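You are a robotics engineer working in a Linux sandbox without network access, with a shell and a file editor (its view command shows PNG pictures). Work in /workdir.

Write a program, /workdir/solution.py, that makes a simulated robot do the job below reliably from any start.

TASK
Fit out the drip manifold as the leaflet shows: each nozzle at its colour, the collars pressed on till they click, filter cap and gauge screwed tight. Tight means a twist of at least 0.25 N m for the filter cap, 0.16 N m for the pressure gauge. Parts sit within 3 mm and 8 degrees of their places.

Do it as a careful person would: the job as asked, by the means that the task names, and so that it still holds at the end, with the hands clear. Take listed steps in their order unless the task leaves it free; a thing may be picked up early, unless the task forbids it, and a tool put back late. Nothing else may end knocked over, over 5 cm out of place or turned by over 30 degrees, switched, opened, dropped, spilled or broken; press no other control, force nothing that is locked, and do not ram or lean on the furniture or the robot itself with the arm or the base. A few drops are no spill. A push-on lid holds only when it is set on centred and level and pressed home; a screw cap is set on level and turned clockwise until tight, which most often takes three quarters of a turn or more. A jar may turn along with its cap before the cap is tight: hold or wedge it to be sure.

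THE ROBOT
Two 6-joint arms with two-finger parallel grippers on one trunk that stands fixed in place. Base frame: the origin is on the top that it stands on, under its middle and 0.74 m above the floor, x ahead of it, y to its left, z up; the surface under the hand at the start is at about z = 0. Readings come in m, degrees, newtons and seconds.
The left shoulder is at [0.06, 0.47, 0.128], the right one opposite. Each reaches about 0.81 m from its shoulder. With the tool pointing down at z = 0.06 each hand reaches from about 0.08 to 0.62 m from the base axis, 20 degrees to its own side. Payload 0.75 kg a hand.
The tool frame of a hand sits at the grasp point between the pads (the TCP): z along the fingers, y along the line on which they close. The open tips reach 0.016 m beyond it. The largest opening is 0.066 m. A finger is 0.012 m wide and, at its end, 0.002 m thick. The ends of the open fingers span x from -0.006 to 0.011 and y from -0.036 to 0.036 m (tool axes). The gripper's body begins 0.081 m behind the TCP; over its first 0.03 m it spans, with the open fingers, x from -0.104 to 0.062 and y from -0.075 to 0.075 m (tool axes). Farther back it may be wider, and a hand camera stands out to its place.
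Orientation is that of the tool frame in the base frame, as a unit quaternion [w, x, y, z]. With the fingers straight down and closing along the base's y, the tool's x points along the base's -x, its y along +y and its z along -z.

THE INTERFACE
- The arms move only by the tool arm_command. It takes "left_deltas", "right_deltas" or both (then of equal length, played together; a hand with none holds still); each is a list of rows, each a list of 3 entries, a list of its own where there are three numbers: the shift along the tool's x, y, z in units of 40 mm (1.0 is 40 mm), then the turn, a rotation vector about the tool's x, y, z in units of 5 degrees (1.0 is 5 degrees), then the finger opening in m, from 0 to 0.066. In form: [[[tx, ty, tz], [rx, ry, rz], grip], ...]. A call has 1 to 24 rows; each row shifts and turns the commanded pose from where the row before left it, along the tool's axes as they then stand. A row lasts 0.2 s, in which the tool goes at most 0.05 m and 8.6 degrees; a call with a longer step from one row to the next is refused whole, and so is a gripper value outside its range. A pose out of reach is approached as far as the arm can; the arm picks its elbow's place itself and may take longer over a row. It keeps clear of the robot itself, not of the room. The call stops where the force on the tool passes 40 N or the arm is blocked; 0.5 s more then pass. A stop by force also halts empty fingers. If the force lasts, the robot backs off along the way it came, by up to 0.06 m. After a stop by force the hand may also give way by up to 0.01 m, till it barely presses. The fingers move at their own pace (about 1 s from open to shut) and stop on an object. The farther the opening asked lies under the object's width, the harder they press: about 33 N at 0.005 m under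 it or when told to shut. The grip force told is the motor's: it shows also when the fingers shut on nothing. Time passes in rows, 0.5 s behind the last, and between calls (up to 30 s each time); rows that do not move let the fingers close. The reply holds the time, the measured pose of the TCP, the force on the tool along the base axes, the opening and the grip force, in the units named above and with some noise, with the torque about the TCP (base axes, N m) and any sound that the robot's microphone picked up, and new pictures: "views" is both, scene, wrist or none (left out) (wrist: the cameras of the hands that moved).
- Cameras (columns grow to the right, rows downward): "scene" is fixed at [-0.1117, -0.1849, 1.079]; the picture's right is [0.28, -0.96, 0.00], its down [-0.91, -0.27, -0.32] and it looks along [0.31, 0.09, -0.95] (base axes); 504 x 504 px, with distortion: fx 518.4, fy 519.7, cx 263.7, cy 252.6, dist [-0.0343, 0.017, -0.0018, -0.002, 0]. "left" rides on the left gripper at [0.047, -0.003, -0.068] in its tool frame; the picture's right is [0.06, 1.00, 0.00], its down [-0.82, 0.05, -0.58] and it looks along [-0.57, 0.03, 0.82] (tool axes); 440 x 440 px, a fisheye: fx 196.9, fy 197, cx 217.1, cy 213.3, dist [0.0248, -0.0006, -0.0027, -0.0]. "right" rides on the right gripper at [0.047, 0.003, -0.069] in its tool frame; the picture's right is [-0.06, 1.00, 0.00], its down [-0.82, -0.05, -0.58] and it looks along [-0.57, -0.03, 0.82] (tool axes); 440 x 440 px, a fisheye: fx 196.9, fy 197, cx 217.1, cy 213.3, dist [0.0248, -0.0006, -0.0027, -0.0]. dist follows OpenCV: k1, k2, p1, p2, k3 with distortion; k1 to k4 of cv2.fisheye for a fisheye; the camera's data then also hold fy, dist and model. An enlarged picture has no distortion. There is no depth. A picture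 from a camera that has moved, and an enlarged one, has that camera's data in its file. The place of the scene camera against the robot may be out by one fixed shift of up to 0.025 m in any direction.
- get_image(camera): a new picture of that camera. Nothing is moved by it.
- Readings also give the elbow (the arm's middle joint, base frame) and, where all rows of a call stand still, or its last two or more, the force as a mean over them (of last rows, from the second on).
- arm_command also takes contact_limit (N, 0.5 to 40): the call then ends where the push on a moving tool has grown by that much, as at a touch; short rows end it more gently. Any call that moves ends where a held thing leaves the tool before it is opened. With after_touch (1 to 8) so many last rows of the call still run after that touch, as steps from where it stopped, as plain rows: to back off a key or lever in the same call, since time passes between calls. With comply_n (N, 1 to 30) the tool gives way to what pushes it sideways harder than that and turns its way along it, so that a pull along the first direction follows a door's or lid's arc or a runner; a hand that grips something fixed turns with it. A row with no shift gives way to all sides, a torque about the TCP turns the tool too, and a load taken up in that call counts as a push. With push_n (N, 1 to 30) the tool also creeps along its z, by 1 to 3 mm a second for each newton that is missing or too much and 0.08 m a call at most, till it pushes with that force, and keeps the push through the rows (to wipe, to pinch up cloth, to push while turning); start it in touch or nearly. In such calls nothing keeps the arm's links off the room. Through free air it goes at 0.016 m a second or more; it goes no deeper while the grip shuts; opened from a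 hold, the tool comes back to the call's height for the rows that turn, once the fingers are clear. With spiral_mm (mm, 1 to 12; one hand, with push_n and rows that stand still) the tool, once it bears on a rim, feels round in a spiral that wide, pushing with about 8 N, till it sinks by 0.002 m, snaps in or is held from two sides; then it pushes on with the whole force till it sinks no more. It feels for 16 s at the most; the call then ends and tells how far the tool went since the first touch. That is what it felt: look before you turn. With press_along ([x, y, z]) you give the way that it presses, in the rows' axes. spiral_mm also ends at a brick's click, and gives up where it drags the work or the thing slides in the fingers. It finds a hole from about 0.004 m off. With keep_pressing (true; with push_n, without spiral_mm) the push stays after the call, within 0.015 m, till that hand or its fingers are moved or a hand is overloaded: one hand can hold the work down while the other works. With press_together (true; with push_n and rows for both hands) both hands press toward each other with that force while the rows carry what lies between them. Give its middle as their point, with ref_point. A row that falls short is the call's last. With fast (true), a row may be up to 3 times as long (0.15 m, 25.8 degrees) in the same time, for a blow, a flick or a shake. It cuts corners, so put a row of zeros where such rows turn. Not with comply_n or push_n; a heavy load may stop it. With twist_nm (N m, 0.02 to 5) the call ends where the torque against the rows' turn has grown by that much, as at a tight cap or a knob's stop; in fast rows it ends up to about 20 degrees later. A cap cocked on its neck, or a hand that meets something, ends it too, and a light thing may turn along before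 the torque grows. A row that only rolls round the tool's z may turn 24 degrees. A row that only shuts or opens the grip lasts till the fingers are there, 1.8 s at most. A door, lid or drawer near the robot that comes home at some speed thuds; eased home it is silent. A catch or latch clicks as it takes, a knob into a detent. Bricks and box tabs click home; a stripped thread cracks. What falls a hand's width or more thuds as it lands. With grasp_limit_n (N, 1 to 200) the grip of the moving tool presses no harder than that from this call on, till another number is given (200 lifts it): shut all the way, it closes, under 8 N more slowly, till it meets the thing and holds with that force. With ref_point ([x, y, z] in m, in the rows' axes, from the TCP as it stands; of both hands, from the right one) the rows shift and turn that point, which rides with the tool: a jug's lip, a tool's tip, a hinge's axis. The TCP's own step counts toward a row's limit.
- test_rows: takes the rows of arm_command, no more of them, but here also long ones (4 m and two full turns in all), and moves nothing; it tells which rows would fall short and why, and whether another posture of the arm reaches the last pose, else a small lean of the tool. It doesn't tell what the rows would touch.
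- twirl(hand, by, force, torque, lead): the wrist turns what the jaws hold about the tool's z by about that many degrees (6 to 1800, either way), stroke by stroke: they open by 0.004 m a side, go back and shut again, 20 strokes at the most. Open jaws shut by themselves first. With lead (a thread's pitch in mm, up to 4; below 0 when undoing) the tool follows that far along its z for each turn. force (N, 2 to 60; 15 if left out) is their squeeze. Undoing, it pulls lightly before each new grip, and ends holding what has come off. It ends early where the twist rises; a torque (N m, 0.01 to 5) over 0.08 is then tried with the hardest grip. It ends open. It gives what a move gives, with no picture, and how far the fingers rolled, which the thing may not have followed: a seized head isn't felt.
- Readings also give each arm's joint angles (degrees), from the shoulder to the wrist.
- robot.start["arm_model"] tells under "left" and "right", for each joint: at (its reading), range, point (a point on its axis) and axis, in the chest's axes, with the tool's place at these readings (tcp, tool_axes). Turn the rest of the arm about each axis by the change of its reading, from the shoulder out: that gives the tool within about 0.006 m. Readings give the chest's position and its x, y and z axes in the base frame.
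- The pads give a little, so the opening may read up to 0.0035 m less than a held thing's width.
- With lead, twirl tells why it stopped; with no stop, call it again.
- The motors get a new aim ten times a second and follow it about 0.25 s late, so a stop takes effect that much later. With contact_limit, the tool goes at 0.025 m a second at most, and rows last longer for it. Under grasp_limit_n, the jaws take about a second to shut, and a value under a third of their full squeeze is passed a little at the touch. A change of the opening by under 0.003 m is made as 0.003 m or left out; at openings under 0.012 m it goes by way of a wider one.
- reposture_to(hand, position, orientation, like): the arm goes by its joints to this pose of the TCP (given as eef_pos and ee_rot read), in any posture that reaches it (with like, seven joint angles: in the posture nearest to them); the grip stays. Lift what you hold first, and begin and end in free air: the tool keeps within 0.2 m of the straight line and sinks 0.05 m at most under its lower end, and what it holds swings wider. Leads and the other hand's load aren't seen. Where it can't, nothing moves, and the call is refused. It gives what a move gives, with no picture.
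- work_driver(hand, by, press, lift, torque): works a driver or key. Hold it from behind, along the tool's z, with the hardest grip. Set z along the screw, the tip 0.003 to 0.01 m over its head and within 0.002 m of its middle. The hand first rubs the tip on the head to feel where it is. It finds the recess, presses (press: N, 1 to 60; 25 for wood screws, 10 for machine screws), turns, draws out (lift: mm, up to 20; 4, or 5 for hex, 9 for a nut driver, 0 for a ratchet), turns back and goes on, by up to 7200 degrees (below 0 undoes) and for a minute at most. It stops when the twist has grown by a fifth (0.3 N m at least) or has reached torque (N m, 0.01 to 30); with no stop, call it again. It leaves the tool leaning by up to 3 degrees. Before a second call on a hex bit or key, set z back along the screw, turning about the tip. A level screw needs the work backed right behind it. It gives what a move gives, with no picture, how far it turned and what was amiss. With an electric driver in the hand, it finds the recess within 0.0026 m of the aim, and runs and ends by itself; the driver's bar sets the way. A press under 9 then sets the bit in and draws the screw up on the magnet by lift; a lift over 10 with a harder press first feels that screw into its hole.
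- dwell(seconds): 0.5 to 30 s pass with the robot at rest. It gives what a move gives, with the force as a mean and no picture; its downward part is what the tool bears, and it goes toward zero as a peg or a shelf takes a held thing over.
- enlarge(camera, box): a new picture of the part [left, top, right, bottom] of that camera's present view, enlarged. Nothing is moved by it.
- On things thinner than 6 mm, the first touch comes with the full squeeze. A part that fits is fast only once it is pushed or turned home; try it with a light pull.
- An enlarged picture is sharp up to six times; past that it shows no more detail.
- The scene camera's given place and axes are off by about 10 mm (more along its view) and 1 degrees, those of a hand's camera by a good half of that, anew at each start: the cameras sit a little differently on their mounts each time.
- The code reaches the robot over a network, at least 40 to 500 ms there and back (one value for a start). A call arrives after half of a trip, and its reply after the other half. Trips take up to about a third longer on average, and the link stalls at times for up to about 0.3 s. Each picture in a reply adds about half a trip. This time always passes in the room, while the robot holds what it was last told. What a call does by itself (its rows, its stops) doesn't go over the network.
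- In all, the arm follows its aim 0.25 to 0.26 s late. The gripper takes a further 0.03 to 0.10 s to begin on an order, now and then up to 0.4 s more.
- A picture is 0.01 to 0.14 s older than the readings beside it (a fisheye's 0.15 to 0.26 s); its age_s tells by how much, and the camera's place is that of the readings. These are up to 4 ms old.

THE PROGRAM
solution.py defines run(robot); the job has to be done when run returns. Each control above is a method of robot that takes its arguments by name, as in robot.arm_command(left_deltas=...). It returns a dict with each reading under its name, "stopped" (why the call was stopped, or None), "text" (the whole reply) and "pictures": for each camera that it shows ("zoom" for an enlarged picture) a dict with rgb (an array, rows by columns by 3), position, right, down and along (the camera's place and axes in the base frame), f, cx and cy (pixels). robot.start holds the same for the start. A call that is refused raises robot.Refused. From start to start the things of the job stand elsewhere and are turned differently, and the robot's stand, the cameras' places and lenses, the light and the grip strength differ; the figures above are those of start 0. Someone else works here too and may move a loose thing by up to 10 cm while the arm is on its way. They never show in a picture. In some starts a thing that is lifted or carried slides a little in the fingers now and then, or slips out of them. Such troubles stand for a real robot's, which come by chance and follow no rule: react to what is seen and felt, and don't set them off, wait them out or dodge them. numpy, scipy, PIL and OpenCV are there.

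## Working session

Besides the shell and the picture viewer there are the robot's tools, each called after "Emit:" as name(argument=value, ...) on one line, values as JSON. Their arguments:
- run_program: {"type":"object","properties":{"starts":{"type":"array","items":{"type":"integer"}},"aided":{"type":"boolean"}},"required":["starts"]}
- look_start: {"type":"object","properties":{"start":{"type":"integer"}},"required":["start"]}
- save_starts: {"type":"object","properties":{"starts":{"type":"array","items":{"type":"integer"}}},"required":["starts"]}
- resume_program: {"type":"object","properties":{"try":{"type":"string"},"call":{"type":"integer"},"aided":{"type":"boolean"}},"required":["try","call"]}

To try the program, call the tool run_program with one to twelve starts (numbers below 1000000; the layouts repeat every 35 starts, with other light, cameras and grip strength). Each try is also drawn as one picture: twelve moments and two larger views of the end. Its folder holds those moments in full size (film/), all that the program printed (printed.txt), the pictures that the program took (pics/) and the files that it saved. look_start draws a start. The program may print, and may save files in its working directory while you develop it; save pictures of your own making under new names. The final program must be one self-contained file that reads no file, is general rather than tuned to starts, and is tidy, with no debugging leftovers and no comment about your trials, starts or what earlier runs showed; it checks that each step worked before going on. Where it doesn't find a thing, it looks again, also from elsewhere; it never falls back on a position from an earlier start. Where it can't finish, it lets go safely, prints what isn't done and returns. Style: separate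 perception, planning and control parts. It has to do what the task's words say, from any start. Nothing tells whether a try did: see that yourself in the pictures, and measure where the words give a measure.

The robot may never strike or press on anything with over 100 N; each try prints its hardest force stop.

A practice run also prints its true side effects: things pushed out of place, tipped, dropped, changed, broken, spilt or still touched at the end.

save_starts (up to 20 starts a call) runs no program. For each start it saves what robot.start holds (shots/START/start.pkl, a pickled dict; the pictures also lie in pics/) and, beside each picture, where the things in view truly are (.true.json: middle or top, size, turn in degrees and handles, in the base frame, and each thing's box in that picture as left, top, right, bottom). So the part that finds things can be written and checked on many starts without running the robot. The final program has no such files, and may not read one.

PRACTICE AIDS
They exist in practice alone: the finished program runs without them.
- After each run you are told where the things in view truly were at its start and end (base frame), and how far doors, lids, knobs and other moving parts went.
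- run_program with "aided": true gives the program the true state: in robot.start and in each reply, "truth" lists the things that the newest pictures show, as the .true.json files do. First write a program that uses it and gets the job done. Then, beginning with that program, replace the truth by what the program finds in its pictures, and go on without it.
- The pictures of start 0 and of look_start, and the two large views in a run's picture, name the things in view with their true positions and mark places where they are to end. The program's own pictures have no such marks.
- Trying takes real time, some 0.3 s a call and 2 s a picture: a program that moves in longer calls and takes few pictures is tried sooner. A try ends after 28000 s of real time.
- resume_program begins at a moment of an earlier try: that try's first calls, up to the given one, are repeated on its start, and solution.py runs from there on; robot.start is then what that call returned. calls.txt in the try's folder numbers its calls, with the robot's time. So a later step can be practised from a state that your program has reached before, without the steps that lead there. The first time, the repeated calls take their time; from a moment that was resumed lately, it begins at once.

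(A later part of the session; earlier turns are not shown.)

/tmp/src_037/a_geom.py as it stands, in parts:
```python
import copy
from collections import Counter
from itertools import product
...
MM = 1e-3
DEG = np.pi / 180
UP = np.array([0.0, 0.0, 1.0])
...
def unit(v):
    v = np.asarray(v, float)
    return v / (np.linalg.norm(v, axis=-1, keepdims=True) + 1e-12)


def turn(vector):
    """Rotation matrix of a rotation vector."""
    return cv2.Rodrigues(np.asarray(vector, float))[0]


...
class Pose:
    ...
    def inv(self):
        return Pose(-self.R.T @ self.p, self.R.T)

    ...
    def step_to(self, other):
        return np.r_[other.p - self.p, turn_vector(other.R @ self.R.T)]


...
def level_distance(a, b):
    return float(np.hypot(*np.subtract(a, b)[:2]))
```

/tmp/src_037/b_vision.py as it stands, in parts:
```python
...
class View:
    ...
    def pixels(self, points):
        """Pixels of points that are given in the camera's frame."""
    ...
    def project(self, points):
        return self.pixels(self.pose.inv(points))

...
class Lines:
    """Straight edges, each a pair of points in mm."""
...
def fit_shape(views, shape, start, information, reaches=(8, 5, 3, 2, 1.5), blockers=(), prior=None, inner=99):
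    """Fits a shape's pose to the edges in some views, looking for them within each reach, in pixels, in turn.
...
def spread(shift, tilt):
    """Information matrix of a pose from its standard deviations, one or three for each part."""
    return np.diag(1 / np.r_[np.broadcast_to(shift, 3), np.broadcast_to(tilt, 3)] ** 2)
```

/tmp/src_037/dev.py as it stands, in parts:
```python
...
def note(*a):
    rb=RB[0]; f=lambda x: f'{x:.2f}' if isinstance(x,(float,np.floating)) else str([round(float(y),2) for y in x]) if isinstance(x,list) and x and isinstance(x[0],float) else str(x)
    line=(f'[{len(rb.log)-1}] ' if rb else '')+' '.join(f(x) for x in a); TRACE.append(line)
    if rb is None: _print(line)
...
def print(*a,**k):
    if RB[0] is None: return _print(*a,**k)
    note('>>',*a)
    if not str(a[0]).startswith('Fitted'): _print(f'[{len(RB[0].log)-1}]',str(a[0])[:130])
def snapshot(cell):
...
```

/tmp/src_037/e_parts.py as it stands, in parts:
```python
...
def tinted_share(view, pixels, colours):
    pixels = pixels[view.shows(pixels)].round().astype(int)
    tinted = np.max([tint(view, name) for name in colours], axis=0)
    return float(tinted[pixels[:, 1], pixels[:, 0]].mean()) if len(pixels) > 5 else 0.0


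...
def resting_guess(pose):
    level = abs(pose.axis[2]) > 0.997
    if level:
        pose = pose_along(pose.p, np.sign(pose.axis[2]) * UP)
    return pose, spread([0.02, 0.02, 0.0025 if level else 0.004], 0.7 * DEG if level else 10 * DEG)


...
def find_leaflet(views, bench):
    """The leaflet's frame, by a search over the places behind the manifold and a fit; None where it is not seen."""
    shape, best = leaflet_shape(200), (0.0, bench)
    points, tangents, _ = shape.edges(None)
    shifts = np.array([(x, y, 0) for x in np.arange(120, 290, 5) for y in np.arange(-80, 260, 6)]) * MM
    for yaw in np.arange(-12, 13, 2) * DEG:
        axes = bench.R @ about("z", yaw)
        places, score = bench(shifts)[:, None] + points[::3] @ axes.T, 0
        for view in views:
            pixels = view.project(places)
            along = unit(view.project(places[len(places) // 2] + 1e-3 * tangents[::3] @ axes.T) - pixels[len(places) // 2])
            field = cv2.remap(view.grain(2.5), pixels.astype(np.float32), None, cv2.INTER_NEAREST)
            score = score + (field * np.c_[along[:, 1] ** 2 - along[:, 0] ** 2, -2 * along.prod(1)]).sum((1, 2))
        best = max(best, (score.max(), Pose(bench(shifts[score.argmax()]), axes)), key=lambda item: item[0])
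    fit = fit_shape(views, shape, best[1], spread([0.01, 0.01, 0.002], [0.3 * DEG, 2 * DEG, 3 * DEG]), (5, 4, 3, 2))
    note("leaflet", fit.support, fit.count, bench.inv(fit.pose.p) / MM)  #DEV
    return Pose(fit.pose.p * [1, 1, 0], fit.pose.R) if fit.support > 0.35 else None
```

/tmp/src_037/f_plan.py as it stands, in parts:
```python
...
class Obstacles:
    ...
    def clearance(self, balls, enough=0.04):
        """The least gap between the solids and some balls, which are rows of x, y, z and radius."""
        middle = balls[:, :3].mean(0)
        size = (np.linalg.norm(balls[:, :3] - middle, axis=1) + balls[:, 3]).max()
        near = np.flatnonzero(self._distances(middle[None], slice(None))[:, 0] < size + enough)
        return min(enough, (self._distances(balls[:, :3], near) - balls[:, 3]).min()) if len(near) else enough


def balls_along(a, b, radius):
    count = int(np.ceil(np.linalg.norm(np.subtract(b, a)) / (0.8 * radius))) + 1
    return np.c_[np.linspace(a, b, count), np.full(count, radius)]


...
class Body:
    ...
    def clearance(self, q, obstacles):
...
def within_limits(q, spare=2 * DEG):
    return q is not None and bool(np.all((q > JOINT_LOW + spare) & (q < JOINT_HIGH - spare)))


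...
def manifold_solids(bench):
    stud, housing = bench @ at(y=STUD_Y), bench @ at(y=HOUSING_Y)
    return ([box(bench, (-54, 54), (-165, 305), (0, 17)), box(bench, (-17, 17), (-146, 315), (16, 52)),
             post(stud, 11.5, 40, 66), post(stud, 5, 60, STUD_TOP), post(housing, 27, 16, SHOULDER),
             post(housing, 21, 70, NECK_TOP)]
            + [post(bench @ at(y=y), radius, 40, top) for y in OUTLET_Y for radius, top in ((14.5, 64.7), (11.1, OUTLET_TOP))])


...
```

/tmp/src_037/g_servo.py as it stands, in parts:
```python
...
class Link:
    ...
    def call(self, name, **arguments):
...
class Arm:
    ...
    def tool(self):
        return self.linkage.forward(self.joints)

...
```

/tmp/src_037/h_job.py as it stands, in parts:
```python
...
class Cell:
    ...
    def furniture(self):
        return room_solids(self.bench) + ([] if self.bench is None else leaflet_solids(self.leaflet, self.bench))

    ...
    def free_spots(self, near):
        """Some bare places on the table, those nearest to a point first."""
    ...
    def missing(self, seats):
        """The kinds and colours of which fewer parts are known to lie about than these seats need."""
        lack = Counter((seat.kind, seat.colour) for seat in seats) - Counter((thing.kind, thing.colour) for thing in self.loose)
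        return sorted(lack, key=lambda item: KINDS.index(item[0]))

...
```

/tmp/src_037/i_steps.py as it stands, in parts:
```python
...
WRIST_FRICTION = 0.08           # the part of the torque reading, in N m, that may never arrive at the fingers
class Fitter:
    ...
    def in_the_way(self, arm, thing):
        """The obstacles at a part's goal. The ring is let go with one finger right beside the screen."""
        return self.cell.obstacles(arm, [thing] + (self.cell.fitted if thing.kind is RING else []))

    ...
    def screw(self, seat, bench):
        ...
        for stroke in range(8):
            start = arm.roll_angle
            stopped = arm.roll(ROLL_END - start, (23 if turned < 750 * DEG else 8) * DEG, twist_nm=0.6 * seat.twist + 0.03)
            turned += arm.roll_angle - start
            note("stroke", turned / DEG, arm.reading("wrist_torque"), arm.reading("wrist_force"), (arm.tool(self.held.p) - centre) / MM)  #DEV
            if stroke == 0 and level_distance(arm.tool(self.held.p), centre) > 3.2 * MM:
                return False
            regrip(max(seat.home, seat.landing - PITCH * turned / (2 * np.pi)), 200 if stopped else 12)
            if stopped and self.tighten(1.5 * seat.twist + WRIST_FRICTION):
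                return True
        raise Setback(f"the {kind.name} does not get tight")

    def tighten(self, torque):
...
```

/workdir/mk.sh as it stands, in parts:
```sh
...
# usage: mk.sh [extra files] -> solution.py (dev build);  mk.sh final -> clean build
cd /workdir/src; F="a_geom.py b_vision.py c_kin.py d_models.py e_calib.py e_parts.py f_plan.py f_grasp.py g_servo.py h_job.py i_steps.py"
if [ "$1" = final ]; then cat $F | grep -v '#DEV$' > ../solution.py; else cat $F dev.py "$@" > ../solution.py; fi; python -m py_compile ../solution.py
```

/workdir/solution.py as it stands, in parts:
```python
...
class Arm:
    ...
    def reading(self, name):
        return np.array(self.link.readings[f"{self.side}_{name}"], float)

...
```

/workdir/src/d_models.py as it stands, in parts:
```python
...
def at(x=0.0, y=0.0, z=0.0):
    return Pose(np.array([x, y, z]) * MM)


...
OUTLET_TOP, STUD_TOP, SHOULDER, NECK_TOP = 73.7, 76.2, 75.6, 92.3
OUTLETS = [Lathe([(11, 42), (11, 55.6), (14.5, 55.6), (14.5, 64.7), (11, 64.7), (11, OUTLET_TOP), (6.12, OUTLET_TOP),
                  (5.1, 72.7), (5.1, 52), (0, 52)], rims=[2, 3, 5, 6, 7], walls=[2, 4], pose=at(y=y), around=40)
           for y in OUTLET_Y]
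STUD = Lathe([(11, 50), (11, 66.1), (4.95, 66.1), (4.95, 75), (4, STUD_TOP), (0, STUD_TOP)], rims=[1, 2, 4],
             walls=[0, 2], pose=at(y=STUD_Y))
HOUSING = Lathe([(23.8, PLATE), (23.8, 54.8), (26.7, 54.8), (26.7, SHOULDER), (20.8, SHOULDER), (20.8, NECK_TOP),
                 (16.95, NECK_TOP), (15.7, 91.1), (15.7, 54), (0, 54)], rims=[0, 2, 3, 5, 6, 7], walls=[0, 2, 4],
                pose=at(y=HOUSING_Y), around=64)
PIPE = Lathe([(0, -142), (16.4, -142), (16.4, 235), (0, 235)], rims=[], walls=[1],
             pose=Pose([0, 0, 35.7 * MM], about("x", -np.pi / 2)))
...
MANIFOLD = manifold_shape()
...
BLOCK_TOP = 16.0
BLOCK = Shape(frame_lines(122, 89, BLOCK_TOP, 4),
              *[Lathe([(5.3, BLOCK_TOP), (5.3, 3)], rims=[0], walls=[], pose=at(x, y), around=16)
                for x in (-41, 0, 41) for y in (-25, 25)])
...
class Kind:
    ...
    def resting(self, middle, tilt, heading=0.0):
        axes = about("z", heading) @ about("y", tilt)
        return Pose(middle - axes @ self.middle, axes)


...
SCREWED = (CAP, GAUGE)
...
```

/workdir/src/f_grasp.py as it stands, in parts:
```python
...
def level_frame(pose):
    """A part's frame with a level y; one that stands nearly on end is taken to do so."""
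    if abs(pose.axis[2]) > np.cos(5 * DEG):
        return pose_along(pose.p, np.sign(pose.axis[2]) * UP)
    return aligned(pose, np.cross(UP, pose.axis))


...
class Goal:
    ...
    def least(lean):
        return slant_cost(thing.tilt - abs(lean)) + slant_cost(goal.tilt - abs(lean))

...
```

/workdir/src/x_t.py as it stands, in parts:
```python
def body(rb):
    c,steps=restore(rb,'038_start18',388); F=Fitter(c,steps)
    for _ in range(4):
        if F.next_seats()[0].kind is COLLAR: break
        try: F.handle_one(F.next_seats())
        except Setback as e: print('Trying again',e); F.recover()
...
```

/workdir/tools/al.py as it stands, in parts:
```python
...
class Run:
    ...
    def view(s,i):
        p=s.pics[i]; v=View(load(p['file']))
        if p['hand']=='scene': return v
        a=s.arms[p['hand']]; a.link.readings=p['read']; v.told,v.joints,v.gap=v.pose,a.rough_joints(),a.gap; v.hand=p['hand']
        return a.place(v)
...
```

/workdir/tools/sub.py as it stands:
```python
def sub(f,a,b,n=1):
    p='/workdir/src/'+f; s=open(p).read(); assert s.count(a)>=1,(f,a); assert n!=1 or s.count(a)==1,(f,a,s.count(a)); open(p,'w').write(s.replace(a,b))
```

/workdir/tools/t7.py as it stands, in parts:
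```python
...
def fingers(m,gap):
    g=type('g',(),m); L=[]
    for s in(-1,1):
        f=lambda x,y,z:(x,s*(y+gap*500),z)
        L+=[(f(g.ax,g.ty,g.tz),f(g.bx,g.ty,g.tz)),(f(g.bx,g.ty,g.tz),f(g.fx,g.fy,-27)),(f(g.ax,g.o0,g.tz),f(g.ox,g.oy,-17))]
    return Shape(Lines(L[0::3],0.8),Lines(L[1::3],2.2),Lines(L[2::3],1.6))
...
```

```bash
cd /workdir && cp solution.py /tmp/before_wrap.py && cat > tools/wrap.py <<'E'
import re,sys
F="a_geom b_vision c_kin d_models e_calib e_parts f_plan f_grasp g_servo h_job i_steps".split()
def scan(line,stack):
    """yields (index, depth-stack copy) for each char outside strings"""
    q=None; out=[]
    for i,ch in enumerate(line):
        if q:
            if ch==q: q=None
            continue
        if ch in '"\'': q=ch; continue
        if ch=='#': break
        if ch in '([{': stack.append(i+1)
        if ch in ')]}' and stack: stack.pop()
        out.append((i,list(stack)))
    return out
for f in F:
    p=f'/workdir/src/{f}.py'; L=open(p).read().split('\n'); O=[]; stack=[]; doc=False
    for line in L:
        n=line.count('"""')
        if doc or n or line.endswith('#DEV'):
            doc^=n%2==1
            if len(line)>120 and not line.endswith('#DEV'): print('DOC',f,line)
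            O.append(line); continue
        while True:
            s0=list(stack); marks=scan(line,s0)
            if len(line)<=120: break
            best=None
            for i,st in marks:
                if st and line[i]==' ' and 40<i<=120:
                    nxt=line[i+1:]; w=0 if re.match(r'for |if |else ',nxt) else 1 if re.match(r'or |and ',nxt) else 2 if line[i-1]==',' else 3 if re.match(r'[+] |- ',nxt) else None
                    if w is not None and st[-1]+len(nxt)<=120 and len(nxt)>8:
                        key=(len(st),w,-i)
                        if best is None or key<best[0]: best=(key,i,st)
            if best is None or len(best[2])>2: print('HAND',f,line); break
            _,i,st=best; O.append(line[:i]); stack=st; line=' '*st[-1]+line[i+1:]
        stack=s0; O.append(line)
    if len(sys.argv)>1: open(p,'w').write('\n'.join(O))
E
cp -r src /tmp/src_039 && python tools/wrap.py do && diff -r /tmp/src_039 src | grep '^>' | cut -c3-
```

```text
DOC b_vision     """The edges of a shape that a view shows, or only those of its silhouette; pose is the shape's frame in the camera's."""
HAND d_models               Lathe([(0, 0), (13.95, 0), (15.45, 2.4), (15.45, 9), (14.85, 9), (14.85, 53.6), (15.45, 53.6), (15.45, 59.5),
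HAND d_models               Lathe([(0, 0), (3.6, 0), (4.85, 1.5), (4.85, 13), (10.5, 13), (10.5, 16), (6.05, 16), (6.05, 35), (2.9, 39.2),
DOC e_calib     """Finds the manifold's place and each arm's joint offsets, camera mount and foot; returns the place and the misfits.
DOC e_parts     """The best fit of a part from some guesses, each a pose and its information, which may be a reach off in the picture."""
HAND e_parts     guesses = [resting_guess(kind.resting(eye + (point - eye) * (floor + height - eye[2]) / (point[2] - eye[2]), tilt, heading * DEG))
HAND e_parts     pixels = above.project(fit.pose(np.array([(x, y, BLOCK_TOP) for x in range(-55, 56, 10) for y in range(-40, 41, 10)]) * MM))
HAND f_plan             if rise > 0.005 and within_limits(lifted) and np.abs(lifted - q).max() < 1 and body.clearance(lifted, obstacles) > 0.008:
DOC f_grasp     """Stretched arms and joints near their ends are less exact, folded ones may meet themselves, and long ways take time."""
DOC f_grasp     """The tool pose, as (cost, pose), for a steep view with a point at some distance on a line of sight of its camera."""
DOC f_grasp     """Where a part may be put: any of some poses, come at from a rise above. For a screw the wrist needs room to turn."""
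HAND g_servo     NUDGE = np.array([0, 0, 0, 0, 0, 1.5]) * DEG       # the robot takes up a small correction only along with a larger step
HAND h_job         self.bench = self.leaflet = self.block = None       # the frames of the manifold, the leaflet and the nozzle block
HAND i_steps         self.arm = self.thing = self.held = None        # the hand that holds a part, that part, and its pose in the tool
HAND i_steps         if level_distance(point, thing.middle) > 0.008 or np.linalg.norm(level_frame(before).step_to(level_frame(seen.pose))[3:]) > 12 * DEG:
DOC i_steps         """Carries the held part over a goal and sees how it sits in the fingers. Returns its pose there and the picture."""
DOC i_steps         """The pose of the part on a seat, seen from where the hand is or else from another side; None if there is none."""
DOC i_steps         """Sweeps a cocked ring's low side in against the neck, so that its high side stands out, and pushes that down."""
HAND i_steps         if self.thing.kind in SCREWED and arm.tool(self.held.p)[2] < NECK_TOP * MM and abs(self.cell.bench.inv(arm.tool.p)[0]) < 0.01:
            outline = Outline(view, shape, back @ pose, [(other, back @ place) for other, place in blockers],
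                              reach > inner)
    return Shape(Lines(list(zip(corners, np.roll(corners, 1, 0))), 12), Lines(label, 3.5), *OUTLETS, STUD,
                 HOUSING, PIPE)
            Lathe([(22.6, 0), (27, 0), (27, 5), (21.4, 5), (21.4, 1.5), (22.6, 0)], rims=[1, 2, 3, 4], walls=[1],
                  around=64),
                     (2.9, 44), (4, 44), (2.45, 52), (0, 52)], rims=[1, 4, 5, 10, 11], walls=[2, 4, 6, 7, 8, 10],
                    around=40),
FINGER = np.array([[16.5, -1.3, 8.7, 0, 1.7], [-17, -13.3, 15.3, 3.3, 16.7], [-45, -23.4, 21, 6.1, 25],
                   [-58, -28, 24, 7.4, 26]])
        points += [(x, side * (y + gap / 2 / MM), z) for y in (y0, y1)
                   for x in np.linspace(x0, x1, int((x1 - x0) / 12) + 2)]
    cell = np.cross(view.at_height(middles + [1, 0], height) - places,
                    view.at_height(middles + [0, 1], height) - places)
    above = View(dict(rgb=rgb, position=view.pose.p, right=axes[0], down=axes[1], along=axes[2], f=focal, cx=reach,
                      cy=reach))
    inner, outer = (cv2.GaussianBlur(mask * seen, (0, 0), s) / (cv2.GaussianBlur(seen, (0, 0), s) + 0.05)
                    for s in (size, 2.2 * size))
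        swung, score = shifted_to_edges(view, kind.shape, guess, min(reach * scale, 120), blockers,
                                        max(1.5, round(scale / 2500)))
            for _, start, guess, information in sorted(starts, key=lambda start: -start[0])[:tries]
            for inner in (2.5, 99)]
               for floor in floors for tilt, height in kind.rests
               for heading in range(0, 360, 15 if np.sin(tilt) > 0.1 else 360)]
    fit = fit_shape([view], MANIFOLD, bench, spread([2 * MM, 2 * MM, 1 * MM], 0.01 * DEG), (14, 10, 7, 5, 3, 2),
                    blockers)
    fit = first_good_fit(view, kind, [(seat.pose(bench, seat.home), information)],
                         [(pose, information) for pose in others],
    fit = max((fit_shape([above], BLOCK, pose, flat, (4, 3, 2))
               for _, pose in sorted(found, key=lambda item: -item[0])[:4]),
            along = unit(view.project(places[len(places) // 2] + 1e-3 * tangents[::3] @ axes.T)
                         - pixels[len(places) // 2])
    return Goal([place @ Pose(R=about("z", yaw)) for yaw in YAWS], seat.gates[0] - seat.landing + 0.026,
                seat.twist is not None)
        if max(abs(thing.tilt - abs(lean)),
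               abs(goal.tilt - abs(lean))) > 86 * DEG or best and least(lean) + 1.5 > best[0]:
                       + [balls_along((x, -9, z), (x, 9, z), 24)
                          for x, z in ((-60, -112), (-86, -102), (-84, -128))]) * MM
        links = np.vstack([balls_along(0.55 * shoulder + 0.45 * corner, corner, 0.055),
                           balls_along(corner, elbow, 0.055),
    length = max(np.linalg.norm(move[:3]), 0.5 * np.abs(b - a)[:2].max(), 0.2 * np.abs(b - a)[2:5].max(),
                 0.12 * abs(b - a)[5])
            + [post(bench @ at(y=y), radius, 40, top) for y in OUTLET_Y
               for radius, top in ((14.5, 64.7), (11.1, OUTLET_TOP))])
                way = np.sign(path[min(3, len(path) - 1)]
                              - start) * (np.abs(np.array(path) - start).max(0) > 0.025 * DEG)
        self._send([self._aim_for(self.joints, 0 * way, share * load) for share in (0.5, 0.15, 0.05)
                    if not reply["stopped"] or share < 0.1])
            stopped = self.link.call("arm_command", **{f"{self.side}_deltas": [row] * min(24, count - first)},
                                     **options)["stopped"]
        parked = [post(tool, 110, -210, -55), post(tool, 60, -60, 20),
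                  post(pose_along(elbow, wrist - elbow), 50, -30, 330)]
            look = plan_look(arm.linkage, arm.mount, arm.lens.rays(SIGHT), point, distance, self.obstacles(arm),
                             arm.joints, shunned)
            tool = self.bench @ Pose(at(x, y if side > 0 else 90 - y, z).p,
                                     tool_axes(side * yaw * DEG, lean * DEG, side * roll * DEG))
        lack = Counter((seat.kind, seat.colour) for seat in seats) - Counter((thing.kind, thing.colour)
                                                                             for thing in self.loose)
            room = Obstacles(self.furniture()
                             + manifold_solids(self.bench)).clearance(np.r_[block.pose.p + 0.01 * UP, 0][None])
                if (level_distance(point, centre) < 0.23 and (thorough or strength > 1.3)
                    and (kind, colour) in self.missing(seats)
                move = plan_move(arm.linkage, thing, goal, self.cell.obstacles(arm, [listed]),
                                 self.in_the_way(arm, listed),
        for rest, spot in product(kind.stopovers,
                                  self.cell.free_spots(0.5 * (thing.middle + bench(at(-200, seat.y).p)))):
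        seen = recognise(view, thing.kind, thing.colour, view.pose.p, point, cell.floors(point),
                         cell.blockers(point, thing), thing.pose)
            placing = plan_placing(arm.linkage, kind, self.held, goal, self.in_the_way(arm, self.thing), arm.joints,
                                   self.shunned)
            view = arm.look_at([arm.tool(self.held(kind.middle)), place.p + goal.rise * UP - 0.025 * UP],
                               max(kind.size + 0.006, 0.036))
            sits = level_distance(pose.p,
                                  home.p) < 4.5 * MM and pose.p[2] < home.p[2] + 2.8 * MM and thing.tilt < 6 * DEG
            stopped = arm.roll(ROLL_END - start, (23 if turned < 750 * DEG else 8) * DEG,
                               twist_nm=0.6 * seat.twist + 0.03)
        for rest, drop, spot in product(kind.stopovers + kind.rests[:1], (0, 4 * MM, 9 * MM),
                                        self.cell.free_spots(arm.tool.p)):
```

```bash
cd /workdir/tools && python - <<'E'
from sub import sub
sub('b_vision.py','''"""The edges of a shape that a view shows, or only those of its silhouette; pose is the shape's frame in the camera's."""''','''"""The edges of a shape that a view shows, or only its silhouette; pose is the shape's frame in the camera's."""''')
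sub('d_models.py','''(14.85, 53.6), (15.45, 53.6), (15.45, 59.5),
                     (13.95, 62), (0, 62)]''','''(14.85, 53.6), (15.45, 53.6),
                     (15.45, 59.5), (13.95, 62), (0, 62)]''')
sub('d_models.py','''(6.05, 35), (2.9, 39.2),
                     (2.9, 44), (4, 44), (2.45, 52), (0, 52)], rims=[1, 4, 5, 10, 11], walls=[2, 4, 6, 7, 8, 10],
                    around=40),''','''(6.05, 35),
                     (2.9, 39.2), (2.9, 44), (4, 44), (2.45, 52), (0, 52)],
                    rims=[1, 4, 5, 10, 11], walls=[2, 4, 6, 7, 8, 10], around=40),''')
sub('d_models.py','''Lines(label, 3.5), *OUTLETS, STUD,
                 HOUSING, PIPE)''','''Lines(label, 3.5),
                 *OUTLETS, STUD, HOUSING, PIPE)''')
sub('d_models.py','''(22.6, 0)], rims=[1, 2, 3, 4], walls=[1],
                  around=64),''','''(22.6, 0)],
                  rims=[1, 2, 3, 4], walls=[1], around=64),''')
sub('d_models.py','''FINGER = np.array([[16.5, -1.3, 8.7, 0, 1.7], [-17, -13.3, 15.3, 3.3, 16.7], [-45, -23.4, 21, 6.1, 25],
                   [-58, -28, 24, 7.4, 26]])''','''FINGER = np.array([[16.5, -1.3, 8.7, 0, 1.7], [-17, -13.3, 15.3, 3.3, 16.7],
                   [-45, -23.4, 21, 6.1, 25], [-58, -28, 24, 7.4, 26]])''')
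sub('e_calib.py','''"""Finds the manifold's place and each arm's joint offsets, camera mount and foot; returns the place and the misfits.''','''"""Finds the manifold's place and each arm's joint offsets, camera mount and foot; returns the place and misfits.''')
sub('e_parts.py','''"""The best fit of a part from some guesses, each a pose and its information, which may be a reach off in the picture."""''','''"""The best fit of a part from some guesses, each a pose and its information, which may be a reach off."""''')
sub('e_parts.py','''along=axes[2], f=focal, cx=reach,
                      cy=reach))''','''along=axes[2],
                      f=focal, cx=reach, cy=reach))''')
sub('e_parts.py','''    guesses = [resting_guess(kind.resting(eye + (point - eye) * (floor + height - eye[2]) / (point[2] - eye[2]), tilt, heading * DEG))
''','''    slope = (point - eye) / (point[2] - eye[2])
    guesses = [resting_guess(kind.resting(eye + slope * (floor + height - eye[2]), tilt, heading * DEG))
''')
sub('e_parts.py','''    pixels = above.project(fit.pose(np.array([(x, y, BLOCK_TOP) for x in range(-55, 56, 10) for y in range(-40, 41, 10)]) * MM))
    fit.support *= min(1, fit.count / 180) * tinted_share(above, pixels, ["grey"])''','''    top = np.array([(x, y, BLOCK_TOP) for x in range(-55, 56, 10) for y in range(-40, 41, 10)]) * MM
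    fit.support *= min(1, fit.count / 180) * tinted_share(above, above.project(fit.pose(top)), ["grey"])''')
sub('e_parts.py','''    fit = fit_shape([view], MANIFOLD, bench, spread([2 * MM, 2 * MM, 1 * MM], 0.01 * DEG), (14, 10, 7, 5, 3, 2),
                    blockers)''','''    information = spread([2 * MM, 2 * MM, 1 * MM], 0.01 * DEG)
    fit = fit_shape([view], MANIFOLD, bench, information, (14, 10, 7, 5, 3, 2), blockers)''')
sub('e_parts.py','''                         [(pose, information) for pose in others],
                         0.0015,''','''                         [(pose, information) for pose in others], 0.0015,''')
sub('e_parts.py','''    fit = max((fit_shape([above], BLOCK, pose, flat, (4, 3, 2))
               for _, pose in sorted(found, key=lambda item: -item[0])[:4]),
              key=lambda fit: fit.support)''','''    found.sort(key=lambda item: -item[0])
    fit = max((fit_shape([above], BLOCK, pose, flat, (4, 3, 2)) for _, pose in found[:4]), key=lambda fit: fit.support)''')
sub('e_parts.py','''            pixels = view.project(places)
            along = unit(view.project(places[len(places) // 2] + 1e-3 * tangents[::3] @ axes.T)
                         - pixels[len(places) // 2])''','''            pixels, middle = view.project(places), len(places) // 2
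            along = unit(view.project(places[middle] + 1e-3 * tangents[::3] @ axes.T) - pixels[middle])''')
sub('f_plan.py','''            if rise > 0.005 and within_limits(lifted) and np.abs(lifted - q).max() < 1 and body.clearance(lifted, obstacles) > 0.008:''','''            if (rise > 0.005 and within_limits(lifted) and np.abs(lifted - q).max() < 1
                    and body.clearance(lifted, obstacles) > 0.008):''')
sub('f_plan.py','''                           balls_along(corner, elbow, 0.055),
                           balls_along(elbow''','''                           balls_along(corner, elbow, 0.055), balls_along(elbow''')
sub('f_grasp.py','''"""Stretched arms and joints near their ends are less exact, folded ones may meet themselves, and long ways take time."""''','''"""Stretched arms and joints near their ends are less exact, folded ones may meet themselves; ways take time."""''')
sub('f_grasp.py','''"""The tool pose, as (cost, pose), for a steep view with a point at some distance on a line of sight of its camera."""''','''"""The tool pose, as (cost, pose), for a steep view with a point at some distance on a camera's line of sight."""''')
sub('f_grasp.py','''"""Where a part may be put: any of some poses, come at from a rise above. For a screw the wrist needs room to turn."""''','''"""Where a part may be put: any of some poses, come at from a rise above. To wind it on, the wrist needs room."""''')
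sub('f_grasp.py','''        if max(abs(thing.tilt - abs(lean)),
               abs(goal.tilt - abs(lean))) > 86 * DEG or best and least(lean) + 1.5 > best[0]:''','''        slant = max(abs(thing.tilt - abs(lean)), abs(goal.tilt - abs(lean)))
        if slant > 86 * DEG or best and least(lean) + 1.5 > best[0]:''')
sub('g_servo.py','''* DEG       # the robot takes up a small correction only along with a larger step''','''* DEG        # a small correction is taken up only along with a larger step''')
sub('g_servo.py','''                way = np.sign(path[min(3, len(path) - 1)]
                              - start) * (np.abs(np.array(path) - start).max(0) > 0.025 * DEG)''','''                moves = np.abs(np.array(path) - start).max(0) > 0.025 * DEG
                way = np.sign(path[min(3, len(path) - 1)] - start) * moves''')
sub('g_servo.py','''            stopped = self.link.call("arm_command", **{f"{self.side}_deltas": [row] * min(24, count - first)},
                                     **options)["stopped"]''','''            rows = {f"{self.side}_deltas": [row] * min(24, count - first)}
            stopped = self.link.call("arm_command", **rows, **options)["stopped"]''')
sub('h_job.py','''= None       # the frames of the manifold, the leaflet and the nozzle block''','''= None       # the frames of the manifold, leaflet and nozzle block''')
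sub('h_job.py','''        lack = Counter((seat.kind, seat.colour) for seat in seats) - Counter((thing.kind, thing.colour)
                                                                             for thing in self.loose)
        return sorted(lack, key''','''        needed, known = (Counter((item.kind, item.colour) for item in items) for items in (seats, self.loose))
        return sorted(needed - known, key''')
sub('h_job.py','''            room = Obstacles(self.furniture()
                             + manifold_solids(self.bench)).clearance(np.r_[block.pose.p + 0.01 * UP, 0][None])
''','''            fixed = Obstacles(self.furniture() + manifold_solids(self.bench))
            room = fixed.clearance(np.r_[block.pose.p + 0.01 * UP, 0][None])
''')
sub('h_job.py','''                    and (kind, colour) in self.missing(seats)
''','''                        and (kind, colour) in self.missing(seats)
''')
sub('i_steps.py','''= None        # the hand that holds a part, that part, and its pose in the tool''','''= None        # the hand that holds a part, that part, its pose in the tool''')
sub('i_steps.py','''        if level_distance(point, thing.middle) > 0.008 or np.linalg.norm(level_frame(before).step_to(level_frame(seen.pose))[3:]) > 12 * DEG:''','''        turned = np.linalg.norm(level_frame(before).step_to(level_frame(seen.pose))[3:])
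        if level_distance(point, thing.middle) > 0.008 or turned > 12 * DEG:''')
sub('i_steps.py','''"""Carries the held part over a goal and sees how it sits in the fingers. Returns its pose there and the picture."""''','''"""Carries the held part over a goal and sees how it sits in the fingers. Returns its place and the picture."""''')
sub('i_steps.py','''"""The pose of the part on a seat, seen from where the hand is or else from another side; None if there is none."""''','''"""The pose of the part on a seat, seen from where the hand is or from another side; None if there is none."""''')
sub('i_steps.py','''"""Sweeps a cocked ring's low side in against the neck, so that its high side stands out, and pushes that down."""''','''"""Sweeps a cocked ring's low side in against the neck, so that its high side stands out to be pushed down."""''')
sub('i_steps.py','''        if self.thing.kind in SCREWED and arm.tool(self.held.p)[2] < NECK_TOP * MM and abs(self.cell.bench.inv(arm.tool.p)[0]) < 0.01:''','''        over_pipe = abs(self.cell.bench.inv(arm.tool.p)[0]) < 0.01
        if kind in SCREWED and over_pipe and arm.tool(self.held.p)[2] < NECK_TOP * MM:''')
sub('i_steps.py','''                                 self.in_the_way(arm, listed),
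                                 arm.joints''','''                                 self.in_the_way(arm, listed), arm.joints''')
sub('i_steps.py','''        for rest, spot in product(kind.stopovers,
                                  self.cell.free_spots(0.5 * (thing.middle + bench(at(-200, seat.y).p)))):''','''        spots_nearby = self.cell.free_spots(0.5 * (thing.middle + bench(at(-200, seat.y).p)))
        for rest, spot in product(kind.stopovers, spots_nearby):''')
sub('i_steps.py','''            sits = level_distance(pose.p,
                                  home.p) < 4.5 * MM and pose.p[2] < home.p[2] + 2.8 * MM and thing.tilt < 6 * DEG''','''            sits = (level_distance(pose.p, home.p) < 4.5 * MM and pose.p[2] < home.p[2] + 2.8 * MM
                    and thing.tilt < 6 * DEG)''')
sub('i_steps.py','''        for rest, drop, spot in product(kind.stopovers + kind.rests[:1], (0, 4 * MM, 9 * MM),
                                        self.cell.free_spots(arm.tool.p)):''','''        rests, drops = kind.stopovers + kind.rests[:1], (0, 4 * MM, 9 * MM)
        for rest, drop, spot in product(rests, drops, self.cell.free_spots(arm.tool.p)):''')
sub('a_geom.py','''import copy
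''','''"""Fits out the drip manifold: filter screen, sealing ring, filter cap, gauge, nozzles by colour, lock collars.

Perception fits edge models of the things to the pictures of the hand cameras; the manifold also serves to calibrate
both arms. Planning picks the arm, the grasp and a clear way. Control drives the soft joints, presses and screws. The
job, at the end of the file, takes the steps in the leaflet's order and checks each one before it goes on.
"""

import copy
''')
E
cd .. && ./mk.sh final && awk 'length>120' solution.py; python - <<'E'
import ast,difflib
a,b=(ast.unparse(ast.parse(open(f).read())).split('\n') for f in('/tmp/before_wrap.py','solution.py'))
for l in difflib.unified_diff(a,b,n=0,lineterm=''):
    if l[0] in'+-' and '"""' not in l: print(l[0],l[1:].strip()[:210])
E
grep -n "^# [A-Z].*" solution.py | head -40
```

```text
- --
+ ++
+ 
+ Perception fits edge models of the things to the pictures of the hand cameras; the manifold also serves to calibrate
+ both arms. Planning picks the arm, the grasp and a clear way. Control drives the soft joints, presses and screws. The
+ job, at the end of the file, takes the steps in the leaflet's order and checks each one before it goes on.
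- guesses = [resting_guess(kind.resting(eye + (point - eye) * (floor + height - eye[2]) / (point[2] - eye[2]), tilt, heading * DEG)) for floor in floors for tilt, height in kind.rests for heading in range(0, 360,
+ slope = (point - eye) / (point[2] - eye[2])
+ guesses = [resting_guess(kind.resting(eye + slope * (floor + height - eye[2]), tilt, heading * DEG)) for floor in floors for tilt, height in kind.rests for heading in range(0, 360, 15 if np.sin(tilt) > 0.1 else
- fit = fit_shape([view], MANIFOLD, bench, spread([2 * MM, 2 * MM, 1 * MM], 0.01 * DEG), (14, 10, 7, 5, 3, 2), blockers)
+ information = spread([2 * MM, 2 * MM, 1 * MM], 0.01 * DEG)
+ fit = fit_shape([view], MANIFOLD, bench, information, (14, 10, 7, 5, 3, 2), blockers)
- fit = max((fit_shape([above], BLOCK, pose, flat, (4, 3, 2)) for _, pose in sorted(found, key=lambda item: -item[0])[:4]), key=lambda fit: fit.support)
- pixels = above.project(fit.pose(np.array([(x, y, BLOCK_TOP) for x in range(-55, 56, 10) for y in range(-40, 41, 10)]) * MM))
- fit.support *= min(1, fit.count / 180) * tinted_share(above, pixels, ['grey'])
+ found.sort(key=lambda item: -item[0])
+ fit = max((fit_shape([above], BLOCK, pose, flat, (4, 3, 2)) for _, pose in found[:4]), key=lambda fit: fit.support)
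+ top = np.array([(x, y, BLOCK_TOP) for x in range(-55, 56, 10) for y in range(-40, 41, 10)]) * MM
+ fit.support *= min(1, fit.count / 180) * tinted_share(above, above.project(fit.pose(top)), ['grey'])
- pixels = view.project(places)
- along = unit(view.project(places[len(places) // 2] + 0.001 * tangents[::3] @ axes.T) - pixels[len(places) // 2])
+ pixels, middle = (view.project(places), len(places) // 2)
+ along = unit(view.project(places[middle] + 0.001 * tangents[::3] @ axes.T) - pixels[middle])
- if max(abs(thing.tilt - abs(lean)), abs(goal.tilt - abs(lean))) > 86 * DEG or (best and least(lean) + 1.5 > best[0]):
+ slant = max(abs(thing.tilt - abs(lean)), abs(goal.tilt - abs(lean)))
+ if slant > 86 * DEG or (best and least(lean) + 1.5 > best[0]):
- way = np.sign(path[min(3, len(path) - 1)] - start) * (np.abs(np.array(path) - start).max(0) > 0.025 * DEG)
+ moves = np.abs(np.array(path) - start).max(0) > 0.025 * DEG
+ way = np.sign(path[min(3, len(path) - 1)] - start) * moves
- stopped = self.link.call('arm_command', **{f'{self.side}_deltas': [row] * min(24, count - first)}, **options)['stopped']
+ rows = {f'{self.side}_deltas': [row] * min(24, count - first)}
+ stopped = self.link.call('arm_command', **rows, **options)['stopped']
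- lack = Counter(((seat.kind, seat.colour) for seat in seats)) - Counter(((thing.kind, thing.colour) for thing in self.loose))
- return sorted(lack, key=lambda item: KINDS.index(item[0]))
+ needed, known = (Counter(((item.kind, item.colour) for item in items)) for items in (seats, self.loose))
+ return sorted(needed - known, key=lambda item: KINDS.index(item[0]))
- room = Obstacles(self.furniture() + manifold_solids(self.bench)).clearance(np.r_[block.pose.p + 0.01 * UP, 0][None])
+ fixed = Obstacles(self.furniture() + manifold_solids(self.bench))
+ room = fixed.clearance(np.r_[block.pose.p + 0.01 * UP, 0][None])
- for rest, spot in product(kind.stopovers, self.cell.free_spots(0.5 * (thing.middle + bench(at(-200, seat.y).p)))):
+ spots_nearby = self.cell.free_spots(0.5 * (thing.middle + bench(at(-200, seat.y).p)))
+ for rest, spot in product(kind.stopovers, spots_nearby):
- if level_distance(point, thing.middle) > 0.008 or np.linalg.norm(level_frame(before).step_to(level_frame(seen.pose))[3:]) > 12 * DEG:
+ turned = np.linalg.norm(level_frame(before).step_to(level_frame(seen.pose))[3:])
+ if level_distance(point, thing.middle) > 0.008 or turned > 12 * DEG:
- if self.thing.kind in SCREWED and arm.tool(self.held.p)[2] < NECK_TOP * MM and (abs(self.cell.bench.inv(arm.tool.p)[0]) < 0.01):
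+ over_pipe = abs(self.cell.bench.inv(arm.tool.p)[0]) < 0.01
+ if kind in SCREWED and over_pipe and (arm.tool(self.held.p)[2] < NECK_TOP * MM):
- for rest, drop, spot in product(kind.stopovers + kind.rests[:1], (0, 4 * MM, 9 * MM), self.cell.free_spots(arm.tool.p)):
+ rests, drops = (kind.stopovers + kind.rests[:1], (0, 4 * MM, 9 * MM))
+ for rest, drop, spot in product(rests, drops, self.cell.free_spots(arm.tool.p)):
23:# Geometry
99:# Perception: cameras, shapes and the fitting of shapes to pictures
416:# The robot's build
497:# What the things look like (sizes in mm)
504:# The manifold's frame lies on the table under its pipe, between outlets 3 and 4; y runs toward the filter.
620:# How parts get stuck over their seats: the rise of the middle, the tilt in degrees, and the shift toward the low side.
672:# Cuts through a finger, in the tool's frame: z, least and most x, least and most y beyond half the gap.
696:# Perception: colours, the manifold, and where the hands truly are
699:# Middle and half width of the hue, in degrees, and the least saturation.
838:# Perception: the loose parts, the leaflet and the nozzle block
1021:# Planning: keeping clear of things
1069:# Behind the fingers: the rail, the wrist, the hand's camera and the housing opposite to it.
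1220:# Planning: looks, grasps and ways of setting down
1380:# Control: driving the arms
1691:# The cell: two arms at a bench, and what is known to stand on it
1697:# Where the left hand looks at the manifold from, in its frame: x, y, z in mm, then yaw, lean and roll in degrees.
1702:# The points of the table that a first and a second search look at, in the manifold's frame.
1919:# The job
```

```bash
cd /workdir/tools && python - <<'E'
from sub import sub
sub('i_steps.py','''+ WRIST_FRICTION):
                return True
''','''+ WRIST_FRICTION):
                print(f"Tight: {kind.name}, with {abs(arm.reading('wrist_torque')[2]):.2f} N m at the wrist")
                return True
''')
sub('dev.py','''startswith('Fitted')''','''startswith(('Fitted','Tight'))''')
E
cd .. && ./mk.sh final && cp -r src /tmp/src_040 && cp solution.py /tmp/final_040.py && grep -c "note(" solution.py
```

```text
0
```

Emit:
run_program(starts=[20,21,22,23])

```text
start 20: the program ran to its end; ended at 1382 s after 634 calls; force stops 0; side effects: none; picture: runs/040_start20/film.png
truly, at the start (base frame, m): green nozzle middle [0.243, -0.364, 0.026], turned 48.0 degrees; red nozzle middle [0.178, -0.22, 0.026], turned 41.0 degrees; red nozzle middle [0.369, -0.274, 0.026], turned 143.0 degrees; yellow nozzle middle [0.163, -0.381, 0.026], turned -174.0 degrees; green nozzle middle [0.345, -0.355, 0.029], turned -90.0 degrees; yellow nozzle middle [0.315, -0.433, 0.026], turned 88.0 degrees; filter screen middle [0.145, -0.022, 0.031], turned 59.0 degrees; sealing ring middle [0.438, 0.334, 0.019], turned -114.0 degrees; lock collar middle [0.45, -0.011, 0.008], turned -88.0 degrees; lock collar middle [0.433, -0.077, 0.008], turned 13.0 degrees; lock collar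 middle [0.444, -0.172, 0.008], turned -123.0 degrees; lock collar middle [0.501, -0.27, 0.008], turned -102.0 degrees; lock collar middle [0.426, -0.342, 0.008], turned -77.0 degrees; lock collar middle [0.471, -0.405, 0.008], turned -72.0 degrees; filter cap middle [0.285, 0.348, 0.024], turned -102.0 degrees; pressure gauge middle [0.449, 0.231, 0.018], turned 32.0 degrees
truly, at the end (base frame, m): green nozzle middle [0.31, -0.16, 0.087], turned 72.0 degrees; red nozzle middle [0.31, -0.022, 0.087], turned 39.0 degrees; red nozzle middle [0.31, -0.067, 0.087], turned 173.0 degrees; yellow nozzle middle [0.31, -0.113, 0.087], turned 146.0 degrees; green nozzle middle [0.31, 0.025, 0.087], turned -57.0 degrees; yellow nozzle middle [0.31, -0.205, 0.087], turned 126.0 degrees; filter screen middle [0.31, 0.165, 0.085], turned 87.0 degrees; sealing ring middle [0.311, 0.165, 0.078], turned -150.0 degrees; lock collar middle [0.31, 0.025, 0.073], turned -72.0 degrees; lock collar middle [0.31, -0.021, 0.073], turned 64.0 degrees; lock collar middle [0.31, -0.067, 0.073], turned -103.0 degrees; lock collar middle [0.31, -0.113, 0.073], turned -71.0 degrees; lock collar middle [0.31, -0.205, 0.073], turned -22.0 degrees; lock collar middle [0.31, -0.159, 0.073], turned -26.0 degrees; filter cap middle [0.31, 0.165, 0.104], turned -125.0 degrees; pressure gauge middle [0.31, 0.088, 0.083], turned 148.0 degrees
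Fitted: filter screen
Fitted: sealing ring
Tight: filter cap, with 0.63 N m at the wrist
Fitted: filter cap
Tight: pressure gauge, with 0.33 N m at the wrist
Fitted: pressure gauge
Fitted: red nozzle at outlet 2
Fitted: red nozzle at outlet 3
Fitted: green nozzle at outlet 1
Fitted: green nozzle at outlet 5
Fitted: yellow nozzle at outlet 4
Fitted: yellow nozzle at outlet 6
Fitted: lock collar at outlet 1
Trying again: stopped in row 9 (right hand): the held thing left the tool; the commanded pose is now the measured one
Fitted: lock collar at outlet 2
Fitted: lock collar at outlet 3
Fitted: lock collar at outlet 4
Trying again: a lock collar is no longer where it was
Fitted: lock collar at outlet 5
Fitted: lock collar at outlet 6
The manifold is fitted out.

start 21: the program ran to its end; ended at 1235 s after 632 calls; force stops 0; side effects: none; picture: runs/040_start21/film.png
truly, at the start (base frame, m): green nozzle middle [0.295, -0.355, 0.029], turned -90.0 degrees; red nozzle middle [0.283, -0.273, 0.026], turned 31.0 degrees; red nozzle middle [0.374, -0.277, 0.026], turned 27.0 degrees; yellow nozzle middle [0.235, -0.342, 0.026], turned 90.0 degrees; green nozzle middle [0.345, -0.355, 0.029], turned -90.0 degrees; yellow nozzle middle [0.47, -0.327, 0.026], turned 132.0 degrees; filter screen middle [0.408, 0.027, 0.031], turned 44.0 degrees; sealing ring middle [0.398, 0.363, 0.019], turned -57.0 degrees; lock collar middle [0.452, -0.111, 0.008], turned 56.0 degrees; lock collar middle [0.459, -0.192, 0.008], turned -153.0 degrees; lock collar middle [0.394, -0.216, 0.008], turned 154.0 degrees; lock collar middle [0.426, -0.272, 0.008], turned 3.0 degrees; lock collar middle [0.567, -0.306, 0.008], turned 116.0 degrees; lock collar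 middle [0.365, -0.488, 0.008], turned 113.0 degrees; filter cap middle [0.201, 0.373, 0.024], turned -100.0 degrees; pressure gauge middle [0.442, 0.295, 0.025], turned -57.0 degrees
truly, at the end (base frame, m): green nozzle middle [0.31, 0.025, 0.087], turned -45.0 degrees; red nozzle middle [0.31, -0.021, 0.087], turned 55.0 degrees; red nozzle middle [0.31, -0.067, 0.087], turned 56.0 degrees; yellow nozzle middle [0.31, -0.205, 0.087], turned 101.0 degrees; green nozzle middle [0.31, -0.159, 0.087], turned -56.0 degrees; yellow nozzle middle [0.31, -0.113, 0.087], turned 169.0 degrees; filter screen middle [0.31, 0.165, 0.085], turned 40.0 degrees; sealing ring middle [0.31, 0.166, 0.078], turned -89.0 degrees; lock collar middle [0.31, 0.025, 0.073], turned 69.0 degrees; lock collar middle [0.31, -0.021, 0.073], turned -159.0 degrees; lock collar middle [0.31, -0.067, 0.073], turned 148.0 degrees; lock collar middle [0.31, -0.113, 0.073], turned 34.0 degrees; lock collar middle [0.31, -0.159, 0.073], turned 150.0 degrees; lock collar middle [0.31, -0.205, 0.073], turned 165.0 degrees; filter cap middle [0.31, 0.165, 0.104], turned -121.0 degrees; pressure gauge middle [0.31, 0.088, 0.083], turned -42.0 degrees
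Fitted: filter screen
Fitted: sealing ring
Tight: filter cap, with 0.55 N m at the wrist
Fitted: filter cap
Tight: pressure gauge, with 0.35 N m at the wrist
Fitted: pressure gauge
Fitted: red nozzle at outlet 2
Fitted: red nozzle at outlet 3
Fitted: yellow nozzle at outlet 4
Fitted: yellow nozzle at outlet 6
Fitted: green nozzle at outlet 1
Fitted: green nozzle at outlet 5
Fitted: lock collar at outlet 1
Fitted: lock collar at outlet 2
Fitted: lock collar at outlet 3
Fitted: lock collar at outlet 4
Fitted: lock collar at outlet 5
Fitted: lock collar at outlet 6
The manifold is fitted out.

start 22: the program ran to its end; ended at 1425 s after 594 calls; force stops 0; side effects: none; picture: runs/040_start22/film.png
truly, at the start (base frame, m): green nozzle middle [0.295, -0.355, 0.029], turned -90.0 degrees; red nozzle middle [0.172, -0.183, 0.026], turned 28.0 degrees; red nozzle middle [0.345, -0.313, 0.029], turned -90.0 degrees; yellow nozzle middle [0.229, -0.413, 0.026], turned 13.0 degrees; green nozzle middle [0.345, -0.355, 0.029], turned -90.0 degrees; yellow nozzle middle [0.306, -0.496, 0.026], turned 83.0 degrees; filter screen middle [0.188, 0.077, 0.031], turned -108.0 degrees; sealing ring middle [0.396, 0.382, 0.019], turned -89.0 degrees; lock collar middle [0.384, 0.021, 0.008], turned 47.0 degrees; lock collar middle [0.398, -0.113, 0.008], turned -59.0 degrees; lock collar middle [0.481, -0.259, 0.008], turned 79.0 degrees; lock collar middle [0.538, -0.223, 0.008], turned 56.0 degrees; lock collar middle [0.431, -0.345, 0.008], turned -3.0 degrees; lock collar middle [0.411, -0.45, 0.008], turned -84.0 degrees; filter cap middle [0.223, 0.367, 0.024], turned 131.0 degrees; pressure gauge middle [0.384, 0.251, 0.018], turned 144.0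 degrees
truly, at the end (base frame, m): green nozzle middle [0.31, 0.025, 0.087], turned 89.0 degrees; red nozzle middle [0.31, -0.021, 0.087], turned 19.0 degrees; red nozzle middle [0.31, -0.067, 0.087], turned -57.0 degrees; yellow nozzle middle [0.31, -0.113, 0.087], turned 57.0 degrees; green nozzle middle [0.31, -0.159, 0.087], turned -56.0 degrees; yellow nozzle middle [0.31, -0.205, 0.087], turned 136.0 degrees; filter screen middle [0.31, 0.165, 0.085], turned -88.0 degrees; sealing ring middle [0.311, 0.164, 0.078], turned -151.0 degrees; lock collar middle [0.31, 0.025, 0.073], turned 95.0 degrees; lock collar middle [0.31, -0.021, 0.073], turned -47.0 degrees; lock collar middle [0.31, -0.113, 0.073], turned 115.0 degrees; lock collar middle [0.31, -0.067, 0.073], turned 67.0 degrees; lock collar middle [0.31, -0.159, 0.073], turned 28.0 degrees; lock collar middle [0.31, -0.205, 0.073], turned -42.0 degrees; filter cap middle [0.31, 0.165, 0.104], turned 110.0 degrees; pressure gauge middle [0.31, 0.088, 0.083], turned -110.0 degrees
Fitted: filter screen
Fitted: sealing ring
Tight: filter cap, with 0.55 N m at the wrist
Fitted: filter cap
Tight: pressure gauge, with 0.33 N m at the wrist
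Fitted: pressure gauge
Fitted: red nozzle at outlet 2
Fitted: red nozzle at outlet 3
Fitted: green nozzle at outlet 1
Fitted: green nozzle at outlet 5
Fitted: yellow nozzle at outlet 4
Fitted: yellow nozzle at outlet 6
Fitted: lock collar at outlet 1
Fitted: lock collar at outlet 2
Fitted: lock collar at outlet 3
Fitted: lock collar at outlet 4
Fitted: lock collar at outlet 5
Fitted: lock collar at outlet 6
The manifold is fitted out.

start 23: the program ran to its end; ended at 1424 s after 613 calls; force stops 0; side effects: none; picture: runs/040_start23/film.png
truly, at the start (base frame, m): green nozzle middle [0.245, -0.355, 0.029], turned -90.0 degrees; red nozzle middle [0.245, -0.313, 0.029], turned -90.0 degrees; red nozzle middle [0.266, -0.266, 0.026], turned -76.0 degrees; yellow nozzle middle [0.205, -0.444, 0.026], turned 159.0 degrees; green nozzle middle [0.373, -0.345, 0.008], turned 86.0 degrees; yellow nozzle middle [0.382, -0.364, 0.026], turned 92.0 degrees; filter screen middle [0.158, 0.082, 0.031], turned 154.0 degrees; sealing ring middle [0.34, 0.351, 0.019], turned -90.0 degrees; lock collar middle [0.376, 0.014, 0.008], turned 49.0 degrees; lock collar middle [0.385, -0.143, 0.008], turned 29.0 degrees; lock collar middle [0.385, -0.076, 0.008], turned -12.0 degrees; lock collar middle [0.396, -0.25, 0.008], turned -48.0 degrees; lock collar middle [0.548, -0.282, 0.008], turned 116.0 degrees; lock collar middle [0.427, -0.39, 0.008], turned -109.0 degrees; filter cap middle [0.172, 0.291, 0.024], turned -49.0 degrees; pressure gauge middle [0.422, 0.29, 0.017], turned 158.0 degrees
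truly, at the end (base frame, m): green nozzle middle [0.26, 0.025, 0.087], turned 64.0 degrees; red nozzle middle [0.26, -0.067, 0.087], turned -69.0 degrees; red nozzle middle [0.26, -0.021, 0.087], turned -56.0 degrees; yellow nozzle middle [0.26, -0.206, 0.087], turned -169.0 degrees; green nozzle middle [0.26, -0.159, 0.087], turned -123.0 degrees; yellow nozzle middle [0.26, -0.113, 0.087], turned 127.0 degrees; filter screen middle [0.26, 0.165, 0.085], turned 179.0 degrees; sealing ring middle [0.261, 0.165, 0.078], turned -120.0 degrees; lock collar middle [0.26, 0.025, 0.073], turned 42.0 degrees; lock collar middle [0.26, -0.067, 0.073], turned 45.0 degrees; lock collar middle [0.26, -0.021, 0.073], turned -3.0 degrees; lock collar middle [0.26, -0.113, 0.073], turned -20.0 degrees; lock collar middle [0.26, -0.159, 0.073], turned 126.0 degrees; lock collar middle [0.26, -0.205, 0.073], turned -69.0 degrees; filter cap middle [0.26, 0.165, 0.104], turned -96.0 degrees; pressure gauge middle [0.26, 0.088, 0.083], turned 107.0 degrees
Fitted: filter screen
Fitted: sealing ring
Tight: filter cap, with 0.69 N m at the wrist
Fitted: filter cap
Tight: pressure gauge, with 0.36 N m at the wrist
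Fitted: pressure gauge
Fitted: red nozzle at outlet 2
Fitted: red nozzle at outlet 3
Fitted: green nozzle at outlet 1
Fitted: yellow nozzle at outlet 4
Fitted: yellow nozzle at outlet 6
Fitted: green nozzle at outlet 5
Fitted: lock collar at outlet 1
Fitted: lock collar at outlet 2
Fitted: lock collar at outlet 3
Fitted: lock collar at outlet 4
Fitted: lock collar at outlet 5
Fitted: lock collar at outlet 6
The manifold is fitted out.
```

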